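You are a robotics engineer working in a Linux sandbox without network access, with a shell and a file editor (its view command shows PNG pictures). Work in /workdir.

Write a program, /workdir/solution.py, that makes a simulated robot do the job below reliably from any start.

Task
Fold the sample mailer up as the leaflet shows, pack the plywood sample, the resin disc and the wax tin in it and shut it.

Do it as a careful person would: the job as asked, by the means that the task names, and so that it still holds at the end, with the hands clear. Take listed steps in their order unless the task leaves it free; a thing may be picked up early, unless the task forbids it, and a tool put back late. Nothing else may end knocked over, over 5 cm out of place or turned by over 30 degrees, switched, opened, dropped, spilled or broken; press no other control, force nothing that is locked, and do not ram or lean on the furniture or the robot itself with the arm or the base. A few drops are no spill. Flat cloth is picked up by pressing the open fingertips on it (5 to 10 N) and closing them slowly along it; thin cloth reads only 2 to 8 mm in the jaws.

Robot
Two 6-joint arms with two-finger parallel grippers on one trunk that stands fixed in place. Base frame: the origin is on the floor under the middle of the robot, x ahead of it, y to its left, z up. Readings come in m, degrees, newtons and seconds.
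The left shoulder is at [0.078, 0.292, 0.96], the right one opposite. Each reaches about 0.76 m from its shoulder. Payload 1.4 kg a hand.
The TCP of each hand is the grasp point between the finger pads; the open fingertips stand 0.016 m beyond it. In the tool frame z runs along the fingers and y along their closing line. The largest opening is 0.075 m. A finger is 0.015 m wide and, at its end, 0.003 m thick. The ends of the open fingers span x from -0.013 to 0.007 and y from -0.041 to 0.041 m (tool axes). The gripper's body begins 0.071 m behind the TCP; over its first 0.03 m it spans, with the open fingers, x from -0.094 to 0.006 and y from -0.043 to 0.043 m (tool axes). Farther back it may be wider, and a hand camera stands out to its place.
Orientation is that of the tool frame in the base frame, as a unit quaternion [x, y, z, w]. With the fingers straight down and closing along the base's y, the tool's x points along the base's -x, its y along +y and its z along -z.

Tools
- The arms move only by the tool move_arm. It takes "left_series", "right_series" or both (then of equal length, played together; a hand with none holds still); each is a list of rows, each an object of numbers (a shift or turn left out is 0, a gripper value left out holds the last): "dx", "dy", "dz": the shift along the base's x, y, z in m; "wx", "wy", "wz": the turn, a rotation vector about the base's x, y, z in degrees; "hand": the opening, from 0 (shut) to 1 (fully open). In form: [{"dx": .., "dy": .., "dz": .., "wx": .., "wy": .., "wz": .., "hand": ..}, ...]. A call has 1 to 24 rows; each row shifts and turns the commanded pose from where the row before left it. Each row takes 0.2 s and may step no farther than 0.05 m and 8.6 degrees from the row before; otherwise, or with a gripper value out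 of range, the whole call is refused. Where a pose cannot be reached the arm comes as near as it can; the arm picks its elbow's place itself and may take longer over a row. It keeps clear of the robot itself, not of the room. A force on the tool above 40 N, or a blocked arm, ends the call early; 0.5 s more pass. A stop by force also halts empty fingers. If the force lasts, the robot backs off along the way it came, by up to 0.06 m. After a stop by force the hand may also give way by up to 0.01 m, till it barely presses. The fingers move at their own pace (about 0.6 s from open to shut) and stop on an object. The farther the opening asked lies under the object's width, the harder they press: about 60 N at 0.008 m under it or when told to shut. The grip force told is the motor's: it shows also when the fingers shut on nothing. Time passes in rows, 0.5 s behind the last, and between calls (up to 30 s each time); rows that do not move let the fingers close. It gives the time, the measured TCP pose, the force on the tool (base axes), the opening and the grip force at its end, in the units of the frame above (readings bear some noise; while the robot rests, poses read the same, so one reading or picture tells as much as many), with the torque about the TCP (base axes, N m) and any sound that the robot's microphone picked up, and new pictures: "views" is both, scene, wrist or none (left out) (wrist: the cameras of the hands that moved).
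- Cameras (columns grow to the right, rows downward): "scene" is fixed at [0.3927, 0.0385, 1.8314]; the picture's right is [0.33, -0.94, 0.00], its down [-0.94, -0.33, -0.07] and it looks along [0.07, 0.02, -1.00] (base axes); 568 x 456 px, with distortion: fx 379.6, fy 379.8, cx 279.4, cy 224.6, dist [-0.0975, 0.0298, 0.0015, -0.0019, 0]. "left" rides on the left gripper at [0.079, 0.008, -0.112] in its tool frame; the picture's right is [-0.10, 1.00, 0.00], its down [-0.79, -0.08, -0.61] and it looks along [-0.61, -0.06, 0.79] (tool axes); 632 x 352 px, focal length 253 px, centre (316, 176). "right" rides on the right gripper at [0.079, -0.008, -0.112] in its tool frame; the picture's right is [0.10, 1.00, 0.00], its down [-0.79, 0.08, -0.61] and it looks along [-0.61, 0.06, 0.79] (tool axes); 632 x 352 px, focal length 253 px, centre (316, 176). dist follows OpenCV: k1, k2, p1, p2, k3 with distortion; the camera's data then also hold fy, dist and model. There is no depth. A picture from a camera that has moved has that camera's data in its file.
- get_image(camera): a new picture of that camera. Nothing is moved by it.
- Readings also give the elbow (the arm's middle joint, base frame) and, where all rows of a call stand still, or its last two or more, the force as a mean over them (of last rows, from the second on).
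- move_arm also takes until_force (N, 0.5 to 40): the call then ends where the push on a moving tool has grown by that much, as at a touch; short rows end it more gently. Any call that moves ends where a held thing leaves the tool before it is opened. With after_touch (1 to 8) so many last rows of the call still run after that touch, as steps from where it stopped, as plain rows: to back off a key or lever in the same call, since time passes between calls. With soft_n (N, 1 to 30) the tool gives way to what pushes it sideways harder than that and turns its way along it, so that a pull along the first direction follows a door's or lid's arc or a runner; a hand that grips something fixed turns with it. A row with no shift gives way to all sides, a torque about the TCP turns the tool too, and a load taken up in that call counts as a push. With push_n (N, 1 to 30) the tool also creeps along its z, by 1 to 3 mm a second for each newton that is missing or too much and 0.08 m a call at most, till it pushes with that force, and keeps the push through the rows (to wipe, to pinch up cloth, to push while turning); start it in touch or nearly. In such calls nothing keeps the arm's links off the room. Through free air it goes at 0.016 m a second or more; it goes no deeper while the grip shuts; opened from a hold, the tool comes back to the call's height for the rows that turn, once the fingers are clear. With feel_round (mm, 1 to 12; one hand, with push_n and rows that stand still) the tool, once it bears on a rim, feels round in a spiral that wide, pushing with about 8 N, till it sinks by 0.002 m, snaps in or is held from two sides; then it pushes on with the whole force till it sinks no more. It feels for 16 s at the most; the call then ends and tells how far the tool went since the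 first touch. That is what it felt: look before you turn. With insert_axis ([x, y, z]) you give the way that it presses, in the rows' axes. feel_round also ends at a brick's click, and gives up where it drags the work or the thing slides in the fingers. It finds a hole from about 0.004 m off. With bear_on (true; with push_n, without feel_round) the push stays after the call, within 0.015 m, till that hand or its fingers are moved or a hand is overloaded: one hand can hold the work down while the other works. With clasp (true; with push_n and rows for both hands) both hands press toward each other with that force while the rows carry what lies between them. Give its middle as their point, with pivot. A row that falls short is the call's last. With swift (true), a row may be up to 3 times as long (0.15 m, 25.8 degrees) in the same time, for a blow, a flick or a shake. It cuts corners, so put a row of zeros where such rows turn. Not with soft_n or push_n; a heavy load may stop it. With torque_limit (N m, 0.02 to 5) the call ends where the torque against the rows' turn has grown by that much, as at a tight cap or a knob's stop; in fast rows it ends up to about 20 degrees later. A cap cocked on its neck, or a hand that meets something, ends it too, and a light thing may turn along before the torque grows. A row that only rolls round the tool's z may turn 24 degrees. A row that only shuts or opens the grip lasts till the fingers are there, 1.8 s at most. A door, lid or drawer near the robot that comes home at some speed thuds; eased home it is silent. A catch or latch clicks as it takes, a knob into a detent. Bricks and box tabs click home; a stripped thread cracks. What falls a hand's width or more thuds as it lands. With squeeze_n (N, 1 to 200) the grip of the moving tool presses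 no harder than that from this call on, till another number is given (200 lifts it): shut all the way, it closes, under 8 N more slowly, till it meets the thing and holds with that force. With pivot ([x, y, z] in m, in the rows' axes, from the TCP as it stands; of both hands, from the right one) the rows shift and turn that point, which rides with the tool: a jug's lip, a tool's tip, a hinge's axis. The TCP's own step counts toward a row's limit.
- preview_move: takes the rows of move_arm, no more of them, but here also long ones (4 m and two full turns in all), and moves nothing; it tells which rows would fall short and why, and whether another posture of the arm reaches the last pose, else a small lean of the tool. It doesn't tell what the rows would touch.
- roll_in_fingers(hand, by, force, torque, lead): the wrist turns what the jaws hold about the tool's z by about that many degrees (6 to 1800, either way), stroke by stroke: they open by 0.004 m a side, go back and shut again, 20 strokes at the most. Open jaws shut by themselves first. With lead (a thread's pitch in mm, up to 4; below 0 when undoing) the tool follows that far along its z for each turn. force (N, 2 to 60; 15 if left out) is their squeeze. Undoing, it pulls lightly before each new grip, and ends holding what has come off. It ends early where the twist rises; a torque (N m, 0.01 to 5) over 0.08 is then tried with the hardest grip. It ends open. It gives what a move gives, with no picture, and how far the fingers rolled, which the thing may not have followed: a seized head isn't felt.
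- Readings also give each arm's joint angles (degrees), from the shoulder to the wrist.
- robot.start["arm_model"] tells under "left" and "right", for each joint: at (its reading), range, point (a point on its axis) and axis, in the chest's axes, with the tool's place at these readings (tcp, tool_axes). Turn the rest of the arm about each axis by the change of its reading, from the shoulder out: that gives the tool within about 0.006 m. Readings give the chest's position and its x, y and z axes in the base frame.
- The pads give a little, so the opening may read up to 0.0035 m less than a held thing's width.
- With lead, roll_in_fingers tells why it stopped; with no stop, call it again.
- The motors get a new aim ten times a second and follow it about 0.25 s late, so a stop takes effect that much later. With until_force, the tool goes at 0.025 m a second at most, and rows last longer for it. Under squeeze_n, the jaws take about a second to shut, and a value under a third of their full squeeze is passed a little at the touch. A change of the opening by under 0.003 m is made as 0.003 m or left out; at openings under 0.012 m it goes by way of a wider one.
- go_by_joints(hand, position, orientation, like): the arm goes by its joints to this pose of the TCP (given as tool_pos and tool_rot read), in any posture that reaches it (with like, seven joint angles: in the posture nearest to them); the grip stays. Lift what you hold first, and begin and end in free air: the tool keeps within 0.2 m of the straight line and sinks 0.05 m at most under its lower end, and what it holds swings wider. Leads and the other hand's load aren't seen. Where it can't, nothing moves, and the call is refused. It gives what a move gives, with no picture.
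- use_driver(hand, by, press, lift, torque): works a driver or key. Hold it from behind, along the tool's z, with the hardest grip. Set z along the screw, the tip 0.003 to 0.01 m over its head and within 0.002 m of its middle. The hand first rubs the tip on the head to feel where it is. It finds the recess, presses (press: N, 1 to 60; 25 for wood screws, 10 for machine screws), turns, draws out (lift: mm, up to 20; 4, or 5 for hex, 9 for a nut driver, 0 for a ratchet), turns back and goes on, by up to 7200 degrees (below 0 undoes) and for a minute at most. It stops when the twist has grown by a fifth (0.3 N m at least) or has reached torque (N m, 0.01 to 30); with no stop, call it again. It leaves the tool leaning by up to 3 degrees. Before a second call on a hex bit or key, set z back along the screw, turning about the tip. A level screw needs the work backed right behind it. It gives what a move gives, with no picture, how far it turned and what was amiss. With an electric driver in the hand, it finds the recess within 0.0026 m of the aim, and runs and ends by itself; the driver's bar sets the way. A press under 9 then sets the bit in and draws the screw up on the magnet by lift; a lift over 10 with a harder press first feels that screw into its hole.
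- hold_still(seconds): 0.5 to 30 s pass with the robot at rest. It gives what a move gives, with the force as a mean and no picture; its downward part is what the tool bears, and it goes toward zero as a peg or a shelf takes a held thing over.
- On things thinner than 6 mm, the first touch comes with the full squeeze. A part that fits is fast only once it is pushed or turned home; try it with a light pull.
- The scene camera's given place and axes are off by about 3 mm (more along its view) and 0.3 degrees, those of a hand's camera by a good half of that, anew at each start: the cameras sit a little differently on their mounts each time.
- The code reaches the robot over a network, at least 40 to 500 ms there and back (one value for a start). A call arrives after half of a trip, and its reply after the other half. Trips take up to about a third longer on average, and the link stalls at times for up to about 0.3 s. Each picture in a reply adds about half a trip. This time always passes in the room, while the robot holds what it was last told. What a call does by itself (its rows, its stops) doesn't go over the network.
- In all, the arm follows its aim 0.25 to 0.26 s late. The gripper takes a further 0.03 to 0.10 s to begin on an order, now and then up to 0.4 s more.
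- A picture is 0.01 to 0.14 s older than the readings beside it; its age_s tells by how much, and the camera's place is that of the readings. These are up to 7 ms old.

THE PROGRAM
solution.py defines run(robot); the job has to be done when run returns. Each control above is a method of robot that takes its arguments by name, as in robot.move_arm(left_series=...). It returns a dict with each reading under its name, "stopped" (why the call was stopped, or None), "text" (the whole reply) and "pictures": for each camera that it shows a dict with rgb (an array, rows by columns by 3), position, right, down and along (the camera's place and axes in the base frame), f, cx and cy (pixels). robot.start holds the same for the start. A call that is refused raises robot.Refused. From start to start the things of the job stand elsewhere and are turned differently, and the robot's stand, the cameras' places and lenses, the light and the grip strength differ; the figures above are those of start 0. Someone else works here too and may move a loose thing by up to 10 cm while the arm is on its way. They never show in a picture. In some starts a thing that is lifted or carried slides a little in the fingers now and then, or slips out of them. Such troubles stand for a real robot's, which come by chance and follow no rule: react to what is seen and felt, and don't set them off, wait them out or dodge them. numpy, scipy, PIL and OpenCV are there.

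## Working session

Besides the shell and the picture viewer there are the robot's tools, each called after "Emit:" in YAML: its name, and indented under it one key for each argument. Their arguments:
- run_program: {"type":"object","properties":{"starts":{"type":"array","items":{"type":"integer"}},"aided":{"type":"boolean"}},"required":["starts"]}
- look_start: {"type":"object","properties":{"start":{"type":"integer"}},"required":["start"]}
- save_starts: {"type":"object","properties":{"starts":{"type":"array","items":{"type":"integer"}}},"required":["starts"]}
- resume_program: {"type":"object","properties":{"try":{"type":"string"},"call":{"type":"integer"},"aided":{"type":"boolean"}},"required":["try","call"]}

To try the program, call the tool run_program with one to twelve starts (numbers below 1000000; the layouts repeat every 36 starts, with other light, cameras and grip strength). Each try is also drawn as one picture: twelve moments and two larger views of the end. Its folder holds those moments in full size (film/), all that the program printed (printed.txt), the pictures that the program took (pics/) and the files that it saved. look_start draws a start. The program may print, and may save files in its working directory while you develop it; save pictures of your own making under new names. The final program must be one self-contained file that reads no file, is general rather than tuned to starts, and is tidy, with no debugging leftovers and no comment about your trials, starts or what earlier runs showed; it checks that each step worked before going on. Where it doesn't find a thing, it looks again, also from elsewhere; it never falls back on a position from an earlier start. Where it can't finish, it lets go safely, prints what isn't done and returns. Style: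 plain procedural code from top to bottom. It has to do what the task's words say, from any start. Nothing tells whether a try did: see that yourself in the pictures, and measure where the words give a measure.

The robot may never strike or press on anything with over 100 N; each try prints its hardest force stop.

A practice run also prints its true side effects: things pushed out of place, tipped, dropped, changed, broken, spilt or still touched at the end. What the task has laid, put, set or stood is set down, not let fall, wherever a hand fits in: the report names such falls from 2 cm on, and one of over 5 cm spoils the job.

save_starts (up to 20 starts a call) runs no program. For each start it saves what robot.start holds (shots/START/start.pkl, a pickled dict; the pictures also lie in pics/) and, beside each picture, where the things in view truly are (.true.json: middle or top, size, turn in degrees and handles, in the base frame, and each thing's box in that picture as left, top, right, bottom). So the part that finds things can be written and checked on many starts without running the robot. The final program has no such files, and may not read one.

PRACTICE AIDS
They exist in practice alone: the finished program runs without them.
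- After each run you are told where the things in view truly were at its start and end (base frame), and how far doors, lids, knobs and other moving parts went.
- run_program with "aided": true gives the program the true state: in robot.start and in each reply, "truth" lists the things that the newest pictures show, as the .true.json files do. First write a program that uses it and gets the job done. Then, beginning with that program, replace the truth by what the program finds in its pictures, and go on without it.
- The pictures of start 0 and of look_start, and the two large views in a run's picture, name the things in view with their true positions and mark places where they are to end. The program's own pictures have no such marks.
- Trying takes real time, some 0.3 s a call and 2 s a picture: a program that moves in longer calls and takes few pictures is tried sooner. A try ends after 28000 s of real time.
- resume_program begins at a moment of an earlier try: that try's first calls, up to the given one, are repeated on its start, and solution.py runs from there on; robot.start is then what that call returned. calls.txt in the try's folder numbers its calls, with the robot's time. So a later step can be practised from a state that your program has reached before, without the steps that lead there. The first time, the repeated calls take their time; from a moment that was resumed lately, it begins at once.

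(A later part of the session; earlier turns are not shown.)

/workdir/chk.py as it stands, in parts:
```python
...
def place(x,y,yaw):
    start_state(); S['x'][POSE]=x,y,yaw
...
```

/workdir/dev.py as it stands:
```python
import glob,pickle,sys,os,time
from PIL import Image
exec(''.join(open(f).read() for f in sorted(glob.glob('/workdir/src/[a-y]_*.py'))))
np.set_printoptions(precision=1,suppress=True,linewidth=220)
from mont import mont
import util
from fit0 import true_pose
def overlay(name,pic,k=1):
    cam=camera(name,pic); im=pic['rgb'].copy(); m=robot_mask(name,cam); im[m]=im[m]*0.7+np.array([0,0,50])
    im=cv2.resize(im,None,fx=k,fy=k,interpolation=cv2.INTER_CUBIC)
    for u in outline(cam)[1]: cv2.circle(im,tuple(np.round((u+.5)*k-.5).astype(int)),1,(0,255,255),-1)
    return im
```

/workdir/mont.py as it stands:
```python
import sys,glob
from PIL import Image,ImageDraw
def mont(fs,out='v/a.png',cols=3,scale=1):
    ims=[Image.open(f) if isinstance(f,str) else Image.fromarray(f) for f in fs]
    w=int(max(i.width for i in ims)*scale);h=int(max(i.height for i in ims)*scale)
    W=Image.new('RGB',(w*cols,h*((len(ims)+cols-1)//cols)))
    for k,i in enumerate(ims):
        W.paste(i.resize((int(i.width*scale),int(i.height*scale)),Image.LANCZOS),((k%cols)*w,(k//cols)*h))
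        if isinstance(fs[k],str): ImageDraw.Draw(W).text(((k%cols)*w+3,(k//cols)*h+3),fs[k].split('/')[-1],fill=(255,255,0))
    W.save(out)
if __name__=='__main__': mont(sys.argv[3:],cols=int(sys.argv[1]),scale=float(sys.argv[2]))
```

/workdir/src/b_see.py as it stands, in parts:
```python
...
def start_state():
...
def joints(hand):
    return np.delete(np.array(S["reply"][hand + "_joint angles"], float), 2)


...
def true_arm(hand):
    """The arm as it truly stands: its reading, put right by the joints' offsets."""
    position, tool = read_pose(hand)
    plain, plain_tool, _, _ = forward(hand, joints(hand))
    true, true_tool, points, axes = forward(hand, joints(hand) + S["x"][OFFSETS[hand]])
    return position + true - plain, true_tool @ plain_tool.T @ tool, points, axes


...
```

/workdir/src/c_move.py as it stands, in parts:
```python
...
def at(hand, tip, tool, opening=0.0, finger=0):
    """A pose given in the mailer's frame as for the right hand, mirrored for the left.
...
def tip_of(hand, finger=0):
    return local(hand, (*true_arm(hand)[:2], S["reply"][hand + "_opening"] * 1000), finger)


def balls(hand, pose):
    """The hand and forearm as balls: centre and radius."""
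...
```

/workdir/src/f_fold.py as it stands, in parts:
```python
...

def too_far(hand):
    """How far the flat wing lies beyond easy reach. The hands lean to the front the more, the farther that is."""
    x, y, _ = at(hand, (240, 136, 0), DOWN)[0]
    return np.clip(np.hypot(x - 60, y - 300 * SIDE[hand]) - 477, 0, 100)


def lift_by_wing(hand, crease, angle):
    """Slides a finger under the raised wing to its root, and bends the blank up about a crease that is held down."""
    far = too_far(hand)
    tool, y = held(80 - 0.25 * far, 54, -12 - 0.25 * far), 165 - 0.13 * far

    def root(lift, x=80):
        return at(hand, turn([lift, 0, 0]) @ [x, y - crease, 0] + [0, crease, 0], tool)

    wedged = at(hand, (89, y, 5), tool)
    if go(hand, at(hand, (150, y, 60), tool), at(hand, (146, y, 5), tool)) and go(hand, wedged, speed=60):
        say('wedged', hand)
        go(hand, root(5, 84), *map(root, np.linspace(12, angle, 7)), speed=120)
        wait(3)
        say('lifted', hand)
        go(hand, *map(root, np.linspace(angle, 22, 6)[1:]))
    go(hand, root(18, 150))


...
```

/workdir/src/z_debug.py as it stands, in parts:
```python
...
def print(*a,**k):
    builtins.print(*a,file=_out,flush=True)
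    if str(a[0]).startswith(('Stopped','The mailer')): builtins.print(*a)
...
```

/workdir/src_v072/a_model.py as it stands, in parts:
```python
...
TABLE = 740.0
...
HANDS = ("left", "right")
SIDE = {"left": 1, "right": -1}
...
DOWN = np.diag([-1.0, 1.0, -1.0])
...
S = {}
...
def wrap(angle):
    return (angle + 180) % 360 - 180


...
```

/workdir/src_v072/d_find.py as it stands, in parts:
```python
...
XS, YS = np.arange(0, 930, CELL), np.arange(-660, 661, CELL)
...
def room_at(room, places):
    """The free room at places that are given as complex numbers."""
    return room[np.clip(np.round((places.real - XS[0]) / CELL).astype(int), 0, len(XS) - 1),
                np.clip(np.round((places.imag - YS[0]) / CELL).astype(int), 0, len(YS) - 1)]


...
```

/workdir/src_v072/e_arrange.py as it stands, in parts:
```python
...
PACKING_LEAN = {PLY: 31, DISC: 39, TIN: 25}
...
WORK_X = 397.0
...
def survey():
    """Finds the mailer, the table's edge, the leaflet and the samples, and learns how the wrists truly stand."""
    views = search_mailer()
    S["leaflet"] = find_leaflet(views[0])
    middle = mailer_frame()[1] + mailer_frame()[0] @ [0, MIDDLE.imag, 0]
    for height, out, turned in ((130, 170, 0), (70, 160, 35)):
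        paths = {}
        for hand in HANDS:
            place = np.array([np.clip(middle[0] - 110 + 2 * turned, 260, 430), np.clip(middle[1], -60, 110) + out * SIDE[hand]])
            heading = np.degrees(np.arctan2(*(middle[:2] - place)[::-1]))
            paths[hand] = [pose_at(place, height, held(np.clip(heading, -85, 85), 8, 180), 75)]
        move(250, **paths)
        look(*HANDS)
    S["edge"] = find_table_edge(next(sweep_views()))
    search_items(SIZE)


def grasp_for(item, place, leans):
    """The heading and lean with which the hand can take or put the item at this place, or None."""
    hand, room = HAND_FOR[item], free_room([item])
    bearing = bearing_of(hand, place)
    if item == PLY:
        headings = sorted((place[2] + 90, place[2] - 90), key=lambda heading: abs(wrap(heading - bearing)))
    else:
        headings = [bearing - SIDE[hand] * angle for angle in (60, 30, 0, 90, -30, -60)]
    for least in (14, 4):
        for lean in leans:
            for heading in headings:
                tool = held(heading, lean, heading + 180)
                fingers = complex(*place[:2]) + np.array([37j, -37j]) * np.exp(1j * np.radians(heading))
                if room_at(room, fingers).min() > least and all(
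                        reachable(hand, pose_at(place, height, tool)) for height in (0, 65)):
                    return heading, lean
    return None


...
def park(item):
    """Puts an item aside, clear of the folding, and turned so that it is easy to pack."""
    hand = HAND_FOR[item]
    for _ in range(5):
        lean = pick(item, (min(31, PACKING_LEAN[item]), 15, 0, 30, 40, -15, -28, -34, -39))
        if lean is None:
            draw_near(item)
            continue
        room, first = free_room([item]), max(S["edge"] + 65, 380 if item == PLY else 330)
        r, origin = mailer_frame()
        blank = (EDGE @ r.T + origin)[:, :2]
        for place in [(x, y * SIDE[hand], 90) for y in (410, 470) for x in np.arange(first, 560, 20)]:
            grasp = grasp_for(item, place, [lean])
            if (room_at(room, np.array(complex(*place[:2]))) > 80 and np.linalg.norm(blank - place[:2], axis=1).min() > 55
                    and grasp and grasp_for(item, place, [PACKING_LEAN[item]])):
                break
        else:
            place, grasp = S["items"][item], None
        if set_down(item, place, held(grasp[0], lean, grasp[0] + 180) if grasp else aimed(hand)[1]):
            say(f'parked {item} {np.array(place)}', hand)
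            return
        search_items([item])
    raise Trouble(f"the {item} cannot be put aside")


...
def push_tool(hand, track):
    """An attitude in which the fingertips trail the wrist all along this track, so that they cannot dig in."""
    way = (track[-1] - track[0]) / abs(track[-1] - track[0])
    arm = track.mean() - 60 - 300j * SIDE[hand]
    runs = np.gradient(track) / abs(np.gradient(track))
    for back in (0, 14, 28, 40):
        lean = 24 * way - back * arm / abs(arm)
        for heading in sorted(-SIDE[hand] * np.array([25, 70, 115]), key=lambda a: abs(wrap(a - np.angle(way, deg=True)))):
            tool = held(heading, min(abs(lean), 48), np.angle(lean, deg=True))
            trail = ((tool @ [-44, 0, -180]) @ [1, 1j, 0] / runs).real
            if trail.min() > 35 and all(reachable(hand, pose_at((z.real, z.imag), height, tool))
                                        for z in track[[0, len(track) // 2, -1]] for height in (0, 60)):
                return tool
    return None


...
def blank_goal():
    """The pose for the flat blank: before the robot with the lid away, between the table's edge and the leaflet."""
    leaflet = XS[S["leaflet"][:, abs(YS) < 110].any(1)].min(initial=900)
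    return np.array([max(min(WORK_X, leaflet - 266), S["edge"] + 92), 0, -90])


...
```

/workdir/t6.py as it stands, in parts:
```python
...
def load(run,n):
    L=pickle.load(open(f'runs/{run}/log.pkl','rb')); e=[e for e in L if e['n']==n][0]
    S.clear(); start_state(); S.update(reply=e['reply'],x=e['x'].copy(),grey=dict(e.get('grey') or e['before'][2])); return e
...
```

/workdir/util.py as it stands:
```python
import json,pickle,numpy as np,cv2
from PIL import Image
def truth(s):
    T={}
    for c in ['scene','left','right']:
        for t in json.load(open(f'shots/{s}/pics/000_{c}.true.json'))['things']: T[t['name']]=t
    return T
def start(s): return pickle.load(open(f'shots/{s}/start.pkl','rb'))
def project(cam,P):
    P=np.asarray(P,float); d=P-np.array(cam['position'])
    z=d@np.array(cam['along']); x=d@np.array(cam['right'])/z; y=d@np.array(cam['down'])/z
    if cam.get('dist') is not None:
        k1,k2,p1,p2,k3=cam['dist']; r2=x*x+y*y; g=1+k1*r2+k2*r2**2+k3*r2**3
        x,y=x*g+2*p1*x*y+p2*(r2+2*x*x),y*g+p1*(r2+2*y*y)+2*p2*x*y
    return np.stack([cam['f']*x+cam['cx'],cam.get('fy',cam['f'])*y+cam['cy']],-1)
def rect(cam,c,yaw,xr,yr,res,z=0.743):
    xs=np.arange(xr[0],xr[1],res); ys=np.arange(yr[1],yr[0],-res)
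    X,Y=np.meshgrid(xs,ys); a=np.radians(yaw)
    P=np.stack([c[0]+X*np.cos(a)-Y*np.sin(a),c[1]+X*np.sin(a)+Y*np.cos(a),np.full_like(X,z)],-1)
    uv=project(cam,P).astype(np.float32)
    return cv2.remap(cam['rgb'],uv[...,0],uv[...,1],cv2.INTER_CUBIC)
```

```bash
cd /workdir && cat > d27.py <<'E'
import sys,pickle,glob,re
exec(open('/workdir/dev.py').read())
for d in sorted(glob.glob('/workdir/runs/07[02]_start*')+glob.glob('/workdir/runs/069_start*')):
    txt=open(d+'/debug.txt').read()
    ns=[(int(n),h) for n,h in re.findall(r'#(\d+) \S+ wedged (.)',txt)]
    start_state()
    M={m[0]:m for m in pickle.load(open(d+'/moves.pkl','rb'))}
    for n,h in ns:
        hand='left' if h=='L' else 'right'
        for k in (n-1,):
            if k not in M: continue
            _,sent,r,x=M[k]; S.update(x=x,reply=r,sent=sent)
            p,t,pts,ax=true_arm(hand)
            m=re.search(r'leant on something, up to (\d+)',r['text'])
            print(d[-11:],k,h,'q',joints(hand),'w',pts[4]-[0,0,TABLE],'F',np.array(r[hand+'_force']),'z %.1f'%tip_of(hand)[2],m.group(1) if m else '')
E
python3 d27.py | cut -c1-150
```

```text
069_start37 132 L q [ 1.  68.4 66.5 27.2 37.7 22. ] w [564.6 294.  113.2] F [-7.4 -0.4  3.5] z 5.7 
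069_start37 152 L q [ 1.5 70.9 60.7 31.8 37.3 20.1] w [573.9 289.7 114.3] F [-1.2  0.8  1.6] z 6.7 
069_start38 228 L q [ 1.4 76.6 48.7 41.1 38.7 15.7] w [587.6 290.  113.2] F [1.6 0.4 0.3] z 5.4 
069_start38 249 L q [ 1.8 79.2 42.9 44.6 38.4 14.5] w [594.4 285.4 114.5] F [ 2.5  1.7 -0.2] z 6.0 
069_start40 147 L q [-1.6 69.2 65.5 33.  39.4 19.4] w [564.1 302.9 113.2] F [-8.1 -1.3  3.8] z 5.6 
069_start40 168 L q [-1.1 71.  61.6 35.5 39.3 18.4] w [570.9 297.6 112.7] F [-1.8  0.   1.5] z 4.7 
069_start42 132 L q [ 0.8 73.3 55.6 33.6 37.8 16.9] w [580.8 289.7 114. ] F [-7.2 -0.9  3.1] z 5.7 
069_start42 152 L q [ 1.  74.9 52.2 36.4 37.9 15.8] w [584.6 287.5 113.6] F [-5.2 -0.5  0.7] z 5.8 
069_start44 228 L q [-1.2 68.2 67.3 27.7 38.3 21.6] w [560.5 305.9 111.6] F [-5.  -2.2  2.3] z 3.9 
069_start44 250 L q [-0.8 71.2 59.6 34.  38.2 19.7] w [573.6 302.6 115.9] F [-8.7 -0.8  3. ] z 8.0 
069_start46 180 L q [ 0.  80.4 41.7 47.2 38.4 16. ] w [595.7 302.4 110.4] F [-10.8  -1.7   3. ] z 2.4 
069_start46 201 L q [ 1.1 92.1 17.1 62.5 38.  13.8] w [607.6 292.4 111.4] F [ 2.6  0.4 -2.1] z 4.0 
069_start49 141 L q [-0.3 70.7 61.8 32.  40.1 25.1] w [573.1 296.7 115. ] F [-7.5 -0.3  2. ] z 7.4 
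069_start49 163 L q [ 0.6 73.  57.  35.1 39.9 24. ] w [580.5 287.7 113.9] F [-9.6 -0.7  3.7] z 6.5 
069_start50 154 L q [-1.9 66.4 69.5 23.9 35.9 19.4] w [556.1 319.5 114.6] F [-2.4  0.   2.2] z 7.0 
069_start50 175 L q [-1.6 68.3 66.  26.4 35.8 18.3] w [562.  317.5 112.1] F [-8.4 -1.8  2.4] z 4.7 
069_start53 201 L q [-0.4 69.1 65.8 26.  36.9 23.7] w [566.1 294.7 113.8] F [-5.7  0.   2.3] z 5.7 
069_start53 221 L q [ 0.1 72.  59.7 30.  36.5 22.6] w [576.6 289.3 113. ] F [-5.9  1.3  1.9] z 5.4 
069_start55 181 L q [-0.7 71.2 59.  32.1 35.9 20.1] w [575.2 303.3 115.9] F [-2.8 -1.   1.5] z 8.1 
069_start55 203 L q [-0.2 73.9 53.1 36.4 35.8 18.2] w [583.3 298.1 116.2] F [-2.5 -0.1  0.6] z 7.8 
069_start71 243 L q [ 2.1 81.7 39.4 34.4 41.9 30.2] w [612.9 291.9 114.7] F [-9.8  0.3  2.7] z 6.8 
069_start71 266 L q [ 2.4 83.9 35.1 36.2 41.7 30.7] w [617.2 288.4 113.6] F [-10.6   0.8   2.4] z 6.8 
070_start22 137 L q [ 1.4 81.  39.7 43.1 37.4 12.4] w [600.  286.4 111.2] F [-9.2 -0.3  2.7] z 3.7 
070_start22 158 L q [ 1.5 82.9 35.1 46.5 37.1 11. ] w [603.3 285.6 113.5] F [-9.  -0.3  3.1] z 5.7 
070_start23 160 L q [-0.2 76.4 48.6 38.4 36.2  9.7] w [588.6 300.5 114.2] F [1.1 0.5 1. ] z 6.2 
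070_start23 183 L q [ 0.1 77.9 45.6 40.5 36.3  9.2] w [591.7 298.7 113.3] F [-7.6 -1.1  2.4] z 5.4 
070_start25 148 L q [ 1.3 73.7 54.9 34.4 37.7 15.7] w [582.3 289.1 112.6] F [-6.4 -0.6  1.5] z 5.3 
070_start25 169 L q [ 1.9 75.7 50.1 37.9 37.8 14.6] w [588.5 282.9 114.2] F [-9.9 -0.3  4. ] z 5.9 
070_start26 143 L q [-0.9 73.2 54.9 35.3 37.  15.7] w [578.8 302.2 115.2] F [-5.6 -0.1  1.1] z 7.0 
070_start26 164 L q [-0.5 75.6 50.3 38.3 36.7 14.5] w [584.5 298.2 113. ] F [-10.7  -1.3   2.6] z 5.3 
070_start28 186 L q [-2.8 71.  61.4 33.9 39.2 15.6] w [568.  325.6 112.4] F [-7.3 -1.1  2.4] z 5.0 
070_start28 207 L q [-2.2 74.7 53.  40.4 39.1 13.4] w [580.3 321.  113.8] F [ 4.6  1.4 -0.9] z 5.4 
070_start29 216 L q [-1.7 70.3 62.5 31.6 36.2 15.8] w [568.7 308.1 113.4] F [-6.4  0.1  3.1] z 6.3 
070_start29 236 L q [-1.3 72.5 57.4 35.6 36.2 14.3] w [576.6 304.6 114.5] F [-6.7 -0.8  2.8] z 6.4 
070_start31 176 L q [ 0.4 69.6 64.2 28.  39.1 24.3] w [569.3 298.6 112.5] F [-8.8 -1.2  2.8] z 4.3 
070_start31 197 L q [ 1.2 71.7 58.8 32.7 38.8 22.7] w [577.6 291.9 115.4] F [-8.3 -1.1  2.9] z 7.5 
070_start32 134 L q [-0.5 68.8 66.2 29.3 36.6 19.1] w [565.5 299.2 113.9] F [-4.1 -1.   2.3] z 5.7 
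070_start32 154 L q [ 0.1 71.2 60.6 33.9 36.2 17.2] w [574.5 294.4 115.3] F [-2.9  0.6  2.3] z 7.4 
070_start42 134 L q [-0.5 74.2 53.8 35.9 37.4 15.2] w [581.9 302.4 112.9] F [ 6.2  0.9 -2.4] z 5.3 
070_start42 155 L q [-0.2 76.4 49.4 38.9 37.4 14.3] w [587.1 298.8 111.6] F [-8.7 -0.2  3.3] z 4.6 
070_start53 221 L q [ 0.  80.1 42.  44.6 35.6 16.4] w [596.8 290.6 113.3] F [-9.8 -0.6  2.8] z 5.6 
070_start53 242 L q [ 0.6 84.3 32.6 49.7 35.4 16.5] w [605.7 283.8 116.2] F [-6.8  0.6  2.2] z 8.2 
070_start63 248 L q [-1.9 55.8 93.4 13.7 35.9 17.5] w [492.9 306.8 112.9] F [1.3 0.7 1.5] z 5.4 
070_start63 270 L q [ 0.7 59.3 86.2 18.8 35.3 15.7] w [511.  285.5 110.5] F [-4.7 -0.3  3.3] z 4.1 
72_start107 364 L q [ 3.1 80.  42.9 32.6 42.1 30.1] w [609.4 285.3 115. ] F [-5.2  0.4  3. ] z 6.9 
72_start107 392 L q [ 3.3 84.7 33.5 36.1 42.2 31.6] w [619.6 281.9 114.2] F [-9.8  1.1  3.6] z 7.4 
072_start33 144 L q [-0.3 77.8 47.  43.3 36.9 13.3] w [590.9 300.4 112. ] F [-9.8 -1.1  3.1] z 4.4 
072_start33 171 L q [ 0.1 89.4 22.5 57.7 36.9 11.1] w [609.1 296.9 113.4] F [ 2.4  0.3 -0.1] z 5.5 
072_start33 195 L q [ 1.9 92.9 19.3 58.3 38.3 14.7] w [607.  279.8  95.8] F [-4.9 -0.7  2.9] z -12.7 
072_start33 218 L q [ 3.1 91.  21.  55.4 37.4 18. ] w [610.9 267.9 106.3] F [5.3 0.6 1.4] z 1.0 
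072_start33 270 L q [ 2.2 93.1 18.1 64.8 36.6  7.6] w [600.3 277.9  97.9] F [-3.1 -0.3  2.1] z -7.7 
072_start33 297 L q [ 1.4 91.5 20.5 61.9 35.6 10.9] w [603.2 285.  102.2] F [-3.8  4.9  8.5] z -0.2 
072_start33 322 L q [-0.2 93.  18.3 61.9 35.7 13.2] w [604.4 300.1  98.6] F [3.3 4.6 5. ] z -2.5 
072_start34 138 L q [ 0.5 73.2 56.  33.1 35.7 18. ] w [581.5 290.6 113.4] F [0.8 0.9 1.3] z 5.8 
072_start34 162 L q [ 1.  80.  42.5 40.7 35.6 16.7] w [598.1 285.2 110. ] F [-11.3  -0.5   3.4] z 1.8 
072_start36 191 L q [ 0.3 68.1 67.6 26.8 38.2 15.6] w [562.9 296.5 113.1] F [ 2.8  1.7 -0.6] z 5.9 
072_start36 217 L q [ 0.4 73.2 56.9 34.4 37.8 12.9] w [580.  294.8 111.7] F [-6.   0.4  2.7] z 4.2 
072_start45 127 L q [-1.4 79.9 42.5 46.5 34.1 14.6] w [594.4 294.5 112.7] F [-10.4  -1.6   2.3] z 4.9 
072_start45 152 L q [-1.1 89.8 21.3 58.  34.1 13.6] w [609.1 290.2 115.5] F [-0.4  0.7  0.7] z 7.9 
072_start45 174 L q [ 1.5 90.  24.1 57.  33.5 15.7] w [603.5 265.4 101.1] F [-4.8  1.5  8. ] z -3.3 
072_start45 197 L q [ 3.3 90.5 23.5 55.2 32.3 19.1] w [604.6 247.8  99.6] F [2.2 7.4 7.8] z -0.0 
072_start45 280 L q [ 1.7 93.4 16.8 60.7 33.  15. ] w [605.2 262.5 101.5] F [3.5 4.4 7.4] z -1.1 
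072_start45 304 L q [ 1.1 92.5 18.7 61.4 33.2 15.2] w [603.1 268.3 101. ] F [3.1 4.2 5.4] z -1.1 
072_start45 330 L q [-0.8 91.9 20.4 57.9 32.9 19.1] w [606.4 286.1  99.5] F [-2.8  5.6  9.2] z -0.2 
072_start47 154 L q [-0.2 68.  67.1 32.  35.7 13.5] w [557.8 295.  112.2] F [-7.4 -1.   2.2] z 4.7 
072_start47 178 L q [-0.2 72.2 57.8 38.9 35.5 11.1] w [572.9 295.3 113.1] F [-8.3 -0.4  2.5] z 5.1 
072_start48 162 L q [-1.2 66.6 70.  25.9 37.5 17.5] w [553.4 311.  115.3] F [-4.6  0.9  0.9] z 7.5 
072_start48 187 L q [-0.7 70.8 61.2 32.3 37.3 15.5] w [568.8 307.1 114.4] F [-7.   0.2  2.7] z 6.2 
072_start52 193 L q [ 1.1 74.7 51.4 37.7 37.5 18.9] w [585.3 290.2 115.8] F [-7.3 -1.   4.4] z 9.1 9
072_start52 216 L q [ 1.3 80.5 39.  45.3 37.7 17.2] w [599.2 287.9 116.9] F [-7.7 -0.5  5.5] z 9.1 5
072_start54 161 L q [ 0.2 69.  65.7 26.9 37.7 23.2] w [565.9 282.7 112.3] F [-6.7  0.3  2.7] z 4.1 
072_start54 185 L q [ 0.4 73.3 56.4 33.2 37.5 21.6] w [580.9 278.9 112.2] F [-7.4 -0.2  3. ] z 3.8 
072_start56 174 L q [-0.1 73.5 56.2 35.9 35.6 18.5] w [581.1 290.6 114. ] F [-0.8  1.4  0.6] z 6.6 
072_start56 200 L q [ 0.  79.7 42.9 44.5 35.  16.2] w [597.6 288.9 115. ] F [-1.3 -0.3  1.6] z 7.5 
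072_start57 205 L q [ 0.6 58.6 87.2 14.5 38.2 22.5] w [514.3 305.  113. ] F [-5.9  0.6  3.6] z 5.8 
072_start57 227 L q [ 1.1 62.9 78.1 21.3 37.7 19.7] w [535.1 301.8 111.2] F [-6.4 -0.1  3.4] z 4.2 
072_start89 245 L q [-0.3 79.4 44.1 42.  35.3 17.9] w [595.5 293.2 111.5] F [-10.7  -1.1   3.7] z 4.6 
072_start89 271 L q [-0.3 84.3 33.8 47.  35.7 18.5] w [606.4 292.  112.3] F [-8.8 -0.5  3.3] z 5.4 
```

View /workdir/runs/072_start52/film/03_288s.png

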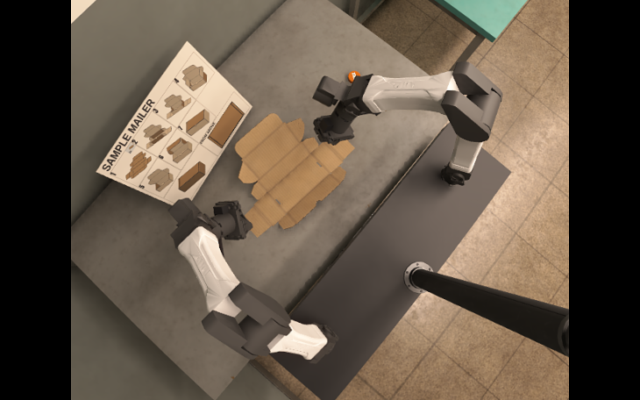

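```bash
cd /workdir && cat src/d_find.py | sed -n '95,155p'; python3 - <<'E'
import json,glob
f=glob.glob('/workdir/shots/16/**/*scene*.true.json',recursive=True); print(f)
for t in json.load(open(f[0])) if isinstance(json.load(open(f[0])),list) else json.load(open(f[0])).values():
    print(str(t)[:260])
E
```

```text
def item_map(item, view, xs, ys, height):
    """On a level grid, 1 where the colour is the item's, else 0, and NaN behind the robot."""
    logs = from_above(view, xs, ys, height)
    red, green = hues(view, logs)
    if item == TIN:
        return np.clip((green - 0.15) / 0.3, 0, 1) * (logs[..., 1] > 3.3)
    if item == DISC:
        return np.clip((-green - 0.26) / 0.15, 0, 1) * (red > 0.5) * (logs[..., 0] > 3.6)
    corner, step = mailer_frame()[1] - [xs[0], ys[0], 0], xs[1] - xs[0]
    card = filled(red.shape, [(polygon + corner) / step
                              for polygon in shadow_of_mailer(view["cam"], S["x"][POSE][2], height)])
    card = cv2.dilate(card, np.ones((int(4 / step) * 2 + 1,) * 2)) > 0
    wood = np.where(card, (red + green - 0.255) / 0.05, (red - 0.12) / 0.15)
    return np.clip(wood, 0, 1) * (green > -0.36) * (red > 0.12) * (logs[..., 0] > 3.4)


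def fit_item(item, view, near, reach, step, level, hidden):
    """The best match of an item's outline within reach of a place: its score, up to 1, and its x, y and yaw."""
    half, middle = int(66 / step), level + HEIGHT[item] / 2
    xs, ys = (np.arange(centre - reach - 66, centre + reach + 66.5, step) for centre in near[:2])
    evidence = np.nan_to_num(item_map(item, view, xs, ys, middle), nan=hidden).astype(np.float32)
    eye, best = view["cam"]["place"] - [*near[:2], TABLE], (-1.0,)
    places = xs[:, None] + 1j * ys
    usable = ((room_at(free_room(SIZE), places) > 15) & (places.real > S["edge"])
              & (abs(places - 60 - 300j * np.sign(ys)) < 730))
    for yaw in [0] if item != PLY else np.arange(-90, 90, 6) if hidden == 0 else near[2] + np.arange(-8, 9):
        rims = [eye[:2] + (footprint(item, yaw) - eye[:2]) * (eye[2] - middle) / max(eye[2] - z, 20)
                for z in (level, level + HEIGHT[item])]
        hull = cv2.convexHull(np.float32(np.vstack(rims)))[:, 0]
        inside = filled((2 * half + 1,) * 2, [hull * (1 - step / 50) / step + half])
        ring = cv2.dilate(inside, cv2.getStructuringElement(cv2.MORPH_ELLIPSE, (int(9 / step) * 2 + 1,) * 2)) - inside
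        score = cv2.matchTemplate(evidence, np.float32(inside / inside.sum() - ring / ring.sum()), cv2.TM_CCORR)
        score *= usable[half:-half, half:-half]
        i, j = np.unravel_index(score.argmax(), score.shape)
        best = max(best, (score[i, j], xs[i + half], ys[j + half], yaw))
    return best[0], np.array(best[1:], float)


def find_item(item, view, near=(440, 0), reach=560, level=0.0):
    """Where an item lies in this view: how well it fits, up to 1, and its x, y and yaw."""
    score, place = fit_item(item, view, near, reach, 3.0, level, 0.0)
    return score, fit_item(item, view, place, 12, 1.0, level, 0.5)[1]


def find_in_box(item, view):
    """As find_item, on the box's floor. That has the plywood's hue, so the plywood is found by its light top."""
    origin = mailer_frame()[1]
    if item != PLY:
        return find_item(item, view, origin, 75, CARD)
    xs, ys = origin[0] + np.arange(-80, 81), origin[1] + np.arange(-125, 126)
    light = from_above(view, xs, ys, CARD + HEIGHT[PLY])[..., 1]
    light, best = np.nan_to_num(light, nan=np.nanmedian(light)), (-1.0,)
    for yaw in S["x"][POSE][2] + np.arange(-30, 31, 3):
        top = filled((101, 101), [footprint(PLY, yaw) + 50])
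        rim, ring = top - cv2.erode(top, np.ones((7, 7))), cv2.dilate(top, np.ones((7, 7))) - top
        score = cv2.matchTemplate(light, np.float32(rim / rim.sum() - ring / ring.sum()), cv2.TM_CCORR)
        i, j = np.unravel_index(score.argmax(), score.shape)
        best = max(best, (score[i, j], xs[i + 50], ys[j + 50], yaw))
    return 1.5 * best[0], np.array(best[1:])
['/workdir/shots/16/pics/000_scene.true.json']
0.0
[{'name': 'sample mailer', 'centre': [0.34, 0.067, 0.741], 'size': [0.196, 0.093, 0.003], 'yaw': 134.0, 'tilt': 0, 'foot_top_z': [0.74, 0.743], 'box': [246, 198, 286, 277]}, {'name': 'plywood sample', 'centre': [0.381, -0.15, 0.749], 'size': [0.045, 0.07, 0.01
```

```bash
cd /workdir && sed -n '1,94p' src/d_find.py; python3 - <<'E'
import json,glob
f=glob.glob('/workdir/shots/16/**/*scene*.true.json',recursive=True)
d=json.load(open(f[0]))
for v in d.values():
    if isinstance(v,list):
        for t in v:
            if not t['name'].startswith('sample mailer'): print(t)
E
```

```text
# ---------------------------------------------------------------- finding things on the table

PLY, DISC, TIN = "plywood sample", "resin disc", "wax tin"
SIZE = {PLY: (45, 70), DISC: (44, 44), TIN: (48, 48)}
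HEIGHT = {PLY: 18, DISC: 16, TIN: 18}
CELL = 4.0
XS, YS = np.arange(0, 930, CELL), np.arange(-660, 661, CELL)


def filled(shape, polygons):
    """A mask of polygons that are given in rows and columns."""
    mask = np.zeros(shape, np.uint8)
    for polygon in polygons:
        cv2.fillPoly(mask, [np.round(polygon[:, 1::-1] * 8).astype(np.int32)], 1, shift=3)
    return mask


def shadow_of_mailer(cam, yaw, height=0.0):
    """The mailer's panels as the camera sees them against a level plane, counted from the mailer's origin."""
    origin, r = mailer_frame()[1], turn([0, 0, yaw])
    eye, polygons = cam["place"] - origin, []
    for (a, b), (_, _, _, corners) in zip(panel_frames(folds()).values(), PANELS.values()):
        points = (corners @ a.T + b) @ r.T
        polygons.append(eye + (points - eye) * (eye[2] - height) / np.maximum(eye[2] - points[:, 2:], 15))
    return polygons


def find_mailer(view):
    """Searches the whole table for the mailer's outline and sets its pose; returns how well it fits, up to 1."""
    logs = from_above(view, XS, YS)
    evidence = np.nan_to_num(2 * card_map(view, logs) - 1)
    evidence[(XS < S.get("edge", 0))[:, None] | np.zeros(len(YS), bool)] = 0
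    evidence, best = np.pad(evidence, 70), (-1.0,)
    for yaw in range(-180, 180, 4) if folds()["front"] < 15 else range(-138, -41, 4):
        inside = filled((141, 141), [polygon / CELL + 70 for polygon in shadow_of_mailer(view["cam"], yaw)])
        ring = cv2.dilate(inside, np.ones((11, 11))) - inside
        score = cv2.matchTemplate(evidence, np.float32(inside / inside.sum() - ring / ring.sum()), cv2.TM_CCORR) / 2
        i, j = np.unravel_index(score.argmax(), score.shape)
        best = max(best, (score[i, j], XS[i], YS[j], yaw))
    for index, spread in enumerate((6, 6, 3)):
        reset(index, best[1 + index], spread)
    return best[0]


def find_table_edge(views):
    """The x of the table's front edge: where the table's grey gives way to the floor and the robot's base."""
    xs, ys, votes = np.arange(130, 420, 2.0), np.arange(-440, 441, CELL), 0
    for view in views:
        logs = from_above(view, xs, ys)
        red = hues(view, logs)[0]
        grey = abs(red) < 0.11
        level = np.median(logs[..., 1][grey & (xs > 330)[:, None]])
        votes += np.where(grey & (abs(logs[..., 1] - level) < 0.45), 1, np.where(red < 0.32, -1, 0)).sum(1)
    return xs[np.cumsum(votes).argmin()]


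def find_leaflet(view):
    """A mask of the table where the leaflet stands."""
    logs = from_above(view, XS, YS)
    red, far = hues(view, logs)[0], (XS > 500)[:, None]
    level = np.median(logs[..., 1][(abs(red) < 0.11) & (abs(XS - 480) < 90)[:, None] & (abs(YS) < 400)])
    white = cv2.morphologyEx(np.uint8(far & (logs[..., 1] > level + 0.3) & (red < 0.25)), cv2.MORPH_OPEN,
                             np.ones((3, 3)))
    count, labels, stats, _ = cv2.connectedComponentsWithStats(cv2.dilate(white, np.ones((5, 5))))
    if count < 2 or stats[1:, 4].max() < 600:
        return np.zeros(white.shape, np.uint8)
    cells = np.argwhere((labels == 1 + stats[1:, 4].argmax()) & (white > 0))
    return filled(white.shape, [cv2.convexHull(cells.astype(np.int32))[:, 0].astype(float)])


def footprint(item, yaw):
    """The item's outline about its middle."""
    width, length = SIZE[item]
    if item == PLY:
        points = np.array([[-1, -1], [1, -1], [1, 1], [-1, 1]]) * [width / 2, length / 2]
    else:
        points = np.array([[cos(a), sin(a)] for a in range(0, 360, 15)]) * width / 2
    return points @ turn([0, 0, yaw])[:2, :2].T


def free_room(without=()):
    """For each cell of the table, the distance to the leaflet or the nearest sample."""
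    taken = S["leaflet"] | filled(S["leaflet"].shape, [(footprint(item, yaw) + [x - XS[0], y - YS[0]]) / CELL
                                                       for item, (x, y, yaw) in S["items"].items()
                                                       if item not in without])
    return np.minimum(cv2.distanceTransform(1 - taken, cv2.DIST_L2, 5), 500) * CELL


def room_at(room, places):
    """The free room at places that are given as complex numbers."""
    return room[np.clip(np.round((places.real - XS[0]) / CELL).astype(int), 0, len(XS) - 1),
                np.clip(np.round((places.imag - YS[0]) / CELL).astype(int), 0, len(YS) - 1)]
{'name': 'plywood sample', 'centre': [0.381, -0.15, 0.749], 'size': [0.045, 0.07, 0.018], 'yaw': 10.0, 'tilt': 0, 'foot_top_z': [0.74, 0.758], 'box': [297, 159, 320, 182]}
{'name': 'resin disc', 'centre': [0.481, -0.192, 0.748], 'size': [0.044, 0.042, 0.016], 'yaw': 172.0, 'tilt': 0, 'foot_top_z': [0.74, 0.756], 'box': [286, 125, 299, 137]}
{'name': 'wax tin', 'centre': [0.302, 0.326, 0.749], 'size': [0.048, 0.046, 0.018], 'yaw': -68.0, 'tilt': 0, 'foot_top_z': [0.74, 0.758]}
```

```bash
cd /workdir && cat > d28.py <<'E'
import sys,pickle,glob,re
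exec(open('/workdir/dev.py').read())
ims=[]
for d in sorted(glob.glob('/workdir/runs/07[02]_start*')+glob.glob('/workdir/runs/069_start*')):
    st=sorted(glob.glob(d+'/state_*.pkl'))
    if not st: continue
    start_state(); S.update(pickle.load(open(st[0],'rb')))
    L=S['leaflet']; c=np.argwhere(L); 
    if not len(c): print(d,'none'); continue
    P=np.c_[XS[c[:,0]],YS[c[:,1]]]
    best={}
    for n,sent,r,x in pickle.load(open(d+'/moves.pkl','rb')):
        S.update(x=x,reply=r,sent=sent)
        for hand in HANDS:
            p,t,pts,ax=true_arm(hand)
            if pts[4][0]<480 and p[0]<520: continue
            b=balls(hand,(p,t,0))[:12]
            g=np.linalg.norm(b[:,None,:2]-P[::7],axis=2).min(1)-b[:,3]
            k=g.argmin()
            if hand not in best or g[k]<best[hand][0]: best[hand]=(round(g[k]),n,k,b[k,:3]-[0,0,TABLE])
    print(d[-11:],'x',P[:,0].min(),P[:,0].max(),'y',P[:,1].min(),P[:,1].max(),'near corner',P[P[:,0].argmin()],*[f"{h[0]} {v[0]} #{v[1]} b{v[2]} {v[3]}" for h,v in best.items()])
E
python3 d28.py
```

```text
069_start37 x 636.0 928.0 y -288.0 236.0 near corner [ 636. -172.] l 59 #213 b5 [627.6 148.9 153.9] r 66 #101 b11 [551.3 -68.9 207.4]
069_start38 x 676.0 928.0 y -124.0 384.0 near corner [ 676. -100.] r 89 #201 b11 [551.2 -68.2 206.8] l 34 #312 b5 [640.2 143.4 152.4]
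069_start40 x 672.0 928.0 y -84.0 660.0 near corner [672. 296.] l 8 #168 b11 [628.5 297.6 129.8] r 148 #88 b11 [558.5 -61.6 277.5]
069_start42 x 712.0 928.0 y -208.0 272.0 near corner [ 712. -176.] l 81 #215 b5 [650.3 136.9 148.6] r 131 #76 b11 [556.6 -71.9 277.5]
069_start44 x 680.0 928.0 y -236.0 260.0 near corner [ 680. -128.] l 99 #314 b5 [643.2 153.6 155.1] r 47 #78 b0 [637.  -49.8  17.5]
069_start46 x 784.0 928.0 y -220.0 252.0 near corner [ 784. -184.] l 101 #266 b11 [663.7 192.  219.4] r 190 #121 b11 [562.7 -60.  275.1]
069_start49 x 732.0 928.0 y -264.0 240.0 near corner [732. 120.] r 71 #49 b5 [658.9 -85.4 181.2] l 67 #229 b5 [635.1 155.4 153.5]
069_start50 x 688.0 928.0 y -276.0 216.0 near corner [ 688. -208.] l 36 #239 b5 [630.  175.5 149.4] r 72 #70 b8 [ 593.6 -147.6  121.7]
069_start53 x 792.0 928.0 y -100.0 420.0 near corner [792. -96.] r 144 #40 b11 [ 625.5 -163.9  226.7] l 117 #286 b5 [645.5 146.1 150.4]
069_start55 x 660.0 928.0 y -168.0 396.0 near corner [660. 224.] r 66 #40 b11 [ 641.9 -151.8  200.3] l -9 #204 b11 [637.4 238.  134.9]
069_start71 x 800.0 928.0 y -40.0 408.0 near corner [800. 332.] r 170 #47 b5 [ 682.7 -120.3   90.8] l 97 #266 b11 [671.6 287.5 139.9]
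070_start22 x 764.0 928.0 y -68.0 412.0 near corner [764.  32.] r 146 #37 b5 [ 624.2 -149.4  155.2] l 66 #158 b11 [661.6 283.5 127.3]
070_start23 x 612.0 928.0 y -288.0 68.0 near corner [ 612. -236.] l 175 #85 b11 [534.6   5.1 151.4] r 30 #699 b11 [ 549.2 -216.4  258.9]
070_start25 x 772.0 928.0 y -144.0 324.0 near corner [ 772. -128.] l 119 #234 b5 [640.9 139.7 152.7] r 180 #135 b11 [557.2 -77.1 208. ]
070_start26 x 720.0 928.0 y 24.0 528.0 near corner [720.  28.] l 47 #230 b5 [643.8 148.5 146.9] r 151 #92 b11 [554.4 -58.9 207.9]
070_start28 x 688.0 928.0 y -72.0 440.0 near corner [688. 296.] r 117 #132 b11 [565.1 -40.7 211.6] l 12 #271 b11 [649.4 225.1 211.6]
070_start29 x 692.0 928.0 y -320.0 168.0 near corner [692.  32.] r 91 #54 b11 [ 599.1 -330.3  228.2] l 44 #298 b5 [644.7 157.8 151.5]
070_start31 x 780.0 928.0 y -56.0 304.0 near corner [780.  72.] r 223 #144 b11 [562.  -70.2 205.5] l 107 #258 b5 [647.3 144.6 146. ]
070_start32 x 720.0 928.0 y -128.0 384.0 near corner [720. 264.] r 130 #41 b11 [ 628.1 -124.1  224.4] l 57 #154 b11 [631.9 294.5 132.2]
070_start42 x 712.0 928.0 y -208.0 272.0 near corner [ 712. -176.] l 83 #219 b5 [650.8 146.9 146. ] r 132 #86 b11 [557.6 -59.5 207.9]
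070_start53 x 792.0 928.0 y -100.0 420.0 near corner [792. -96.] r 143 #39 b11 [ 627.  -166.3  199.9] l 93 #242 b11 [663.7 282.1 129.9]
070_start63 x 584.0 928.0 y -364.0 180.0 near corner [ 584. -324.] l -12 #76 b11 [572.2  85.7 177.2] r -17 #184 b11 [564.9 -47.1 256.1]
72_start107 x 800.0 928.0 y 124.0 416.0 near corner [800. 332.] r 286 #39 b5 [ 670.8 -116.3   92. ] l 100 #392 b11 [673.2 280.2 141.4]
072_start33 x 744.0 928.0 y -124.0 356.0 near corner [ 744. -120.] l 37 #196 b11 [671.1 272.  122.8] r 146 #86 b11 [562.1 -60.3 277. ]
072_start34 x 664.0 928.0 y -248.0 240.0 near corner [ 664. -192.] l 6 #227 b11 [660.4 181.6 226.5] r 83 #83 b11 [556.8 -74.5 274.9]
072_start36 x 808.0 928.0 y -256.0 200.0 near corner [ 808. -236.] l 128 #280 b11 [655.1 187.5 229.9] r 152 #78 b0 [ 642.1 -151.8   19. ]
072_start45 x 696.0 928.0 y -12.0 548.0 near corner [696. 376.] l 12 #152 b11 [667.6 289.6 128. ] r 199 #71 b11 [555.6 -63.9 276.6]
072_start47 x 636.0 928.0 y -28.0 536.0 near corner [636. -20.] r 11 #56 b11 [589.3 -22.4 238.3] l -32 #256 b11 [648.  182.5 225.9]
072_start48 x 620.0 928.0 y -444.0 92.0 near corner [ 620. -336.] l 63 #250 b5 [636.3 150.3 165.5] r 63 #685 b11 [ 539.1 -209.7  264.3]
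072_start52 x 608.0 928.0 y -108.0 428.0 near corner [608. 284.] l -35 #216 b9 [599.3 288.3 116.5] r 111 #155 b11 [546.  -68.8 206.7]
072_start54 x 672.0 928.0 y -160.0 336.0 near corner [ 672. -140.] r 66 #71 b8 [ 584.  -113.4  122.4] l 5 #250 b11 [652.3 173.1 232.2]
072_start56 x 712.0 928.0 y -200.0 296.0 near corner [712. 180.] r 126 #160 b11 [560.8 -72.2 205.6] l 17 #281 b11 [659.3 181.2 227.1]
072_start57 x 616.0 928.0 y -144.0 348.0 near corner [616. -92.] r 38 #100 b11 [ 544.7 -111.   188. ] l 17 #306 b5 [639.  139.4 161.1]
072_start89 x 796.0 928.0 y -100.0 416.0 near corner [796. -96.] r 130 #101 b11 [ 651.4 -177.   160.9] l 96 #352 b11 [663.9 182.6 226.6]
```

```bash
cd /workdir && python3 - <<'E'
p='src/f_fold.py'; s=open(p).read()
old=s[s.index('def too_far(hand):'):s.index('def lift_by_wing')]
new='''def too_far(hand):
    """How far the flat wing lies beyond easy reach, or too near the leaflet; the hands then lean to the front."""
    x, y, _ = at(hand, (240, 136, 0), DOWN)[0]
    return np.clip(max(np.hypot(x - 60, y - 300 * SIDE[hand]) - 477, 1.7 * (x + 95 - leaflet_at(y, 60))), 0, 100)


'''
s=s.replace(old,new); open(p,'w').write(s)
p='src/d_find.py'; s=open(p).read()
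s=s.replace('''def footprint(item, yaw):''','''def leaflet_at(y, spread):
    """The x at which the leaflet begins, about this y."""
    return XS[S["leaflet"][:, abs(YS - y) < spread].any(1)].min(initial=900)


def footprint(item, yaw):''',1); open(p,'w').write(s)
p='src/e_arrange.py'; s=open(p).read()
s=s.replace('''    leaflet = XS[S["leaflet"][:, abs(YS) < 110].any(1)].min(initial=900)
    return np.array([max(min(WORK_X, leaflet - 266), S["edge"] + 92), 0, -90])''','''    return np.array([max(min(WORK_X, leaflet_at(0, 110) - 266), S["edge"] + 92), 0, -90])''')
s=s.replace('''            place = np.array([np.clip(middle[0] - 110 + 2 * turned, 260, 430), np.clip(middle[1], -60, 110) + out * SIDE[hand]])
''','''            place = np.clip(middle[:2] + [2 * turned - 110, 0], [260, -60], [430, 110]) + [0, out * SIDE[hand]]
''')
s=s.replace('''    runs = np.gradient(track) / abs(np.gradient(track))
''','''    runs = np.gradient(track) / abs(np.gradient(track))
    headings = sorted(-SIDE[hand] * np.array([25, 70, 115]), key=lambda a: abs(wrap(a - np.angle(way, deg=True))))
''')
s=s.replace('''        for heading in sorted(-SIDE[hand] * np.array([25, 70, 115]), key=lambda a: abs(wrap(a - np.angle(way, deg=True)))):
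''','''        for heading in headings:
''')
s=s.replace('''            if (room_at(room, np.array(complex(*place[:2]))) > 80 and np.linalg.norm(blank - place[:2], axis=1).min() > 55
                    and grasp and grasp_for(item, place, [PACKING_LEAN[item]])):
''','''            if (grasp and grasp_for(item, place, [PACKING_LEAN[item]]) and room_at(room, np.array(complex(*place[:2]))) > 80
                    and np.linalg.norm(blank - place[:2], axis=1).min() > 55):
''')
s=s.replace('''            if (grasp and grasp_for(item, place, [PACKING_LEAN[item]]) and room_at(room, np.array(complex(*place[:2]))) > 80
                    and np.linalg.norm(blank - place[:2], axis=1).min() > 55):
''','''            free = min(room_at(room, place[0] + 1j * place[1]) - 25, np.linalg.norm(blank - place[:2], axis=1).min())
            if grasp and free > 55 and grasp_for(item, place, [PACKING_LEAN[item]]):
''')
open(p,'w').write(s)
E
awk 'length>120{print FILENAME": "FNR": "length}' src/[a-y]*.py; ./build.sh exp.py; cat mock.py | head -70; timeout 500 python3 mock.py 397 0 -92 | tail -15
```

```text
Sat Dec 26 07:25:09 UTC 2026
# mock.py [x y yaw] : runs solution.py on a kinematic robot; tells reach, chest, table, hand-hand and (with -p) panel gaps
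import sys,os,pickle,numpy as np,traceback
args=[a for a in sys.argv[1:] if not a.startswith('-') or a[1].isdigit()]; PAN='-p' in sys.argv; VERB='-v' in sys.argv
pose=[float(a) for a in args[:3]] if args else [393,75,-89]
os.makedirs('/tmp/mock',exist_ok=True); os.chdir('/tmp/mock')
exec(open('/workdir/solution.py').read())
import builtins; print=builtins.print
_c=open('/workdir/chk.py').read(); exec(_c[_c.index('from scipy.spatial'):_c.index('def place(')])
class Mock:
    class Refused(Exception): pass
    def __init__(s):
        s.start=pickle.load(open('/workdir/shots/15/start.pkl','rb')); s.t=0; s.n=0; s.f=dict(left=0,right=0)
        s.start['truth']=[dict(name='sample mailer',centre=[pose[0]/1000,pose[1]/1000,.741],yaw=pose[2],tilt=0)]
        s.p={h:[np.array(s.start[h+'_tool_pos'])*1000,Rotation.from_quat(s.start[h+'_tool_rot']).as_matrix(),75.] for h in HANDS}
    def reply(s,stopped=None):
        r=dict(s.start,time=s.t,stopped=stopped,text='',pictures={})
        for h,(p,t,o) in s.p.items():
            low=min((p+t@(TIP+[0,f*o/2,0]))[2] for f in(1,-1))-TABLE; s.f[h]=max(0,2-low)*5; p=p+[0,0,max(0,2-low)]
            r.update({h+'_force':[0,0,s.f[h]],h+'_tool_pos':p/1000,h+'_tool_rot':Rotation.from_matrix(t).as_quat(),h+'_opening':o/1000,h+'_joint angles':np.insert(inverse(h,p,t),2,0)})
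        return r
    def move_arm(s,**k):
        ser={h:k[h+'_series'] for h in HANDS if h+'_series' in k}; n=max(map(len,ser.values())); assert 1<=n<=24
        s.t+=.6; worst={}; stop=None
        def note(key,v,lim):
            if v<lim: worst[key]=min(worst.get(key,99),round(v))
        for i in range(n):
            s.t+=.2
            for h,rows in ser.items():
                r=rows[i]; d=np.array([r.get(a,0) for a in('dx','dy','dz')])*1000; w=np.array([r.get(a,0) for a in('wx','wy','wz')],float)
                assert np.linalg.norm(d)<=50.01 and np.linalg.norm(w)<=8.6,(d,w)
                P=s.p[h]; P[0]=P[0]+d; P[1]=turn(w)@P[1]; P[2]=r.get('hand',P[2]/75)*75
                low=min((P[0]+P[1]@(TIP+[0,f*P[2]/2,0]))[2] for f in(1,-1))-TABLE
                if 'until_force' in k and low<0: P[0][2]-=low; stop='touch'
                if 'push_n' in k and low<15: P[0][2]-=low-3
                q=inverse(h,P[0],P[1]); m=np.minimum(q-RANGE[:,0],RANGE[:,1]-q); note(f'{h[0]} j{m.argmin()+1}',m.min(),10)
                if not QUIET and (i%2==0 or i==n-1):
                    c=chest_gap(h,P); note(f'{h[0]} chest {c[1]}',c[0],32); c=table_gap(h,P); note(f'{h[0]} table {c[1]}',c[0],12)
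                    if PAN:
                        for kk,v in panel_gaps(h,P,{**folds(),**LIVE},4).items(): note(f'{h[0]} {kk}',v,4)
            if not QUIET and (i%2==0 or i==n-1):
                if apart(balls('left',s.p['left']),balls('right',s.p['right']))<45:
                    g=hands_gap(s.p['left'],s.p['right']); note(f'hands {g[1]}-{g[2]}',g[0],28)
            if stop: break
        for key in [k for k,v in worst.items() if k.endswith('/finger') and v>=-1 and any(w in k for w in ('bottom',))]: del worst[key]
        if worst and not QUIET:
            st=[f"{f.name}:{f.lineno}" for f in traceback.extract_stack() if f.filename=='<string>' and f.name not in('move','go','run','<lambda>','follow','travel','hold','let_go')][-2:]
            for kk,v in worst.items(): WARN.setdefault(st[0].split(':')[0]+'>'+st[-1] if len(st)>1 and not st[-1].startswith('press') else st[0],{}).setdefault(kk,[]).append(v)
        return s.reply(stop)
    def hold_still(s,seconds): s.t+=seconds; return s.reply()
    def get_image(s,camera): s.t+=.3; return dict(s.reply(),pictures=s.start['pictures'])
LIVE={}; QUIET=False; WARN={}
_against=against; _expect=expect; _follow=follow; FOLLOWING=[0]
def against(hand,panel,spot,angles,*a,**k):
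    if FOLLOWING[0]: LIVE.clear(); LIVE.update({n.replace('right',hand):v for n,v in angles.items()})
    return _against(hand,panel,spot,angles,*a,**k)
def follow(*a,**k):
    FOLLOWING[0]=1; r=_follow(*a,**k); FOLLOWING[0]=0; LIVE.clear(); return r
def use_picture(name,picture): return 1.0
coverage=lambda p,g:np.zeros(len(g))
shoot=lambda name:None
things=tab=lambda *a:None
def find_item(item,view,near=None,reach=0,level=0): return 0.9,(S['items'].get(item,np.zeros(3)) if level<10 else np.array([*near[:2],S['x'][2]]))
holds=lambda item:True
def find_in_box(item,view): return 0.9,np.array([*(mailer_frame()[1]+mailer_frame()[0]@[*PLACE_IN_BOX[item],0])[:2],S['x'][2]])
if not VERB: say=est=lambda *a,**k:None
checkpoint=lambda:None
_press=press
def press(hand,*a,**k):
    if tip_of(hand)[2]<30: _press(hand,*a,**k)
    return True
stage 2
stage 3
stage 4
stage 5
stage 6
   pack>pick:1041 {'r chest body': 28, 'l chest cam': 28}
   pack>pick:1054 {'r chest body': 29}
   pack>pick:1055 {'r chest wrist': 28}
   pack>pick:1056 {'r chest wrist': 28}
   pack>pick:1058 {'r chest body': 30}
   put_in>carry:1079 {'r chest body': 30, 'r chest cam': 17}
stage 7
stage 8
stage 9
mock ok, sim time 611
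```

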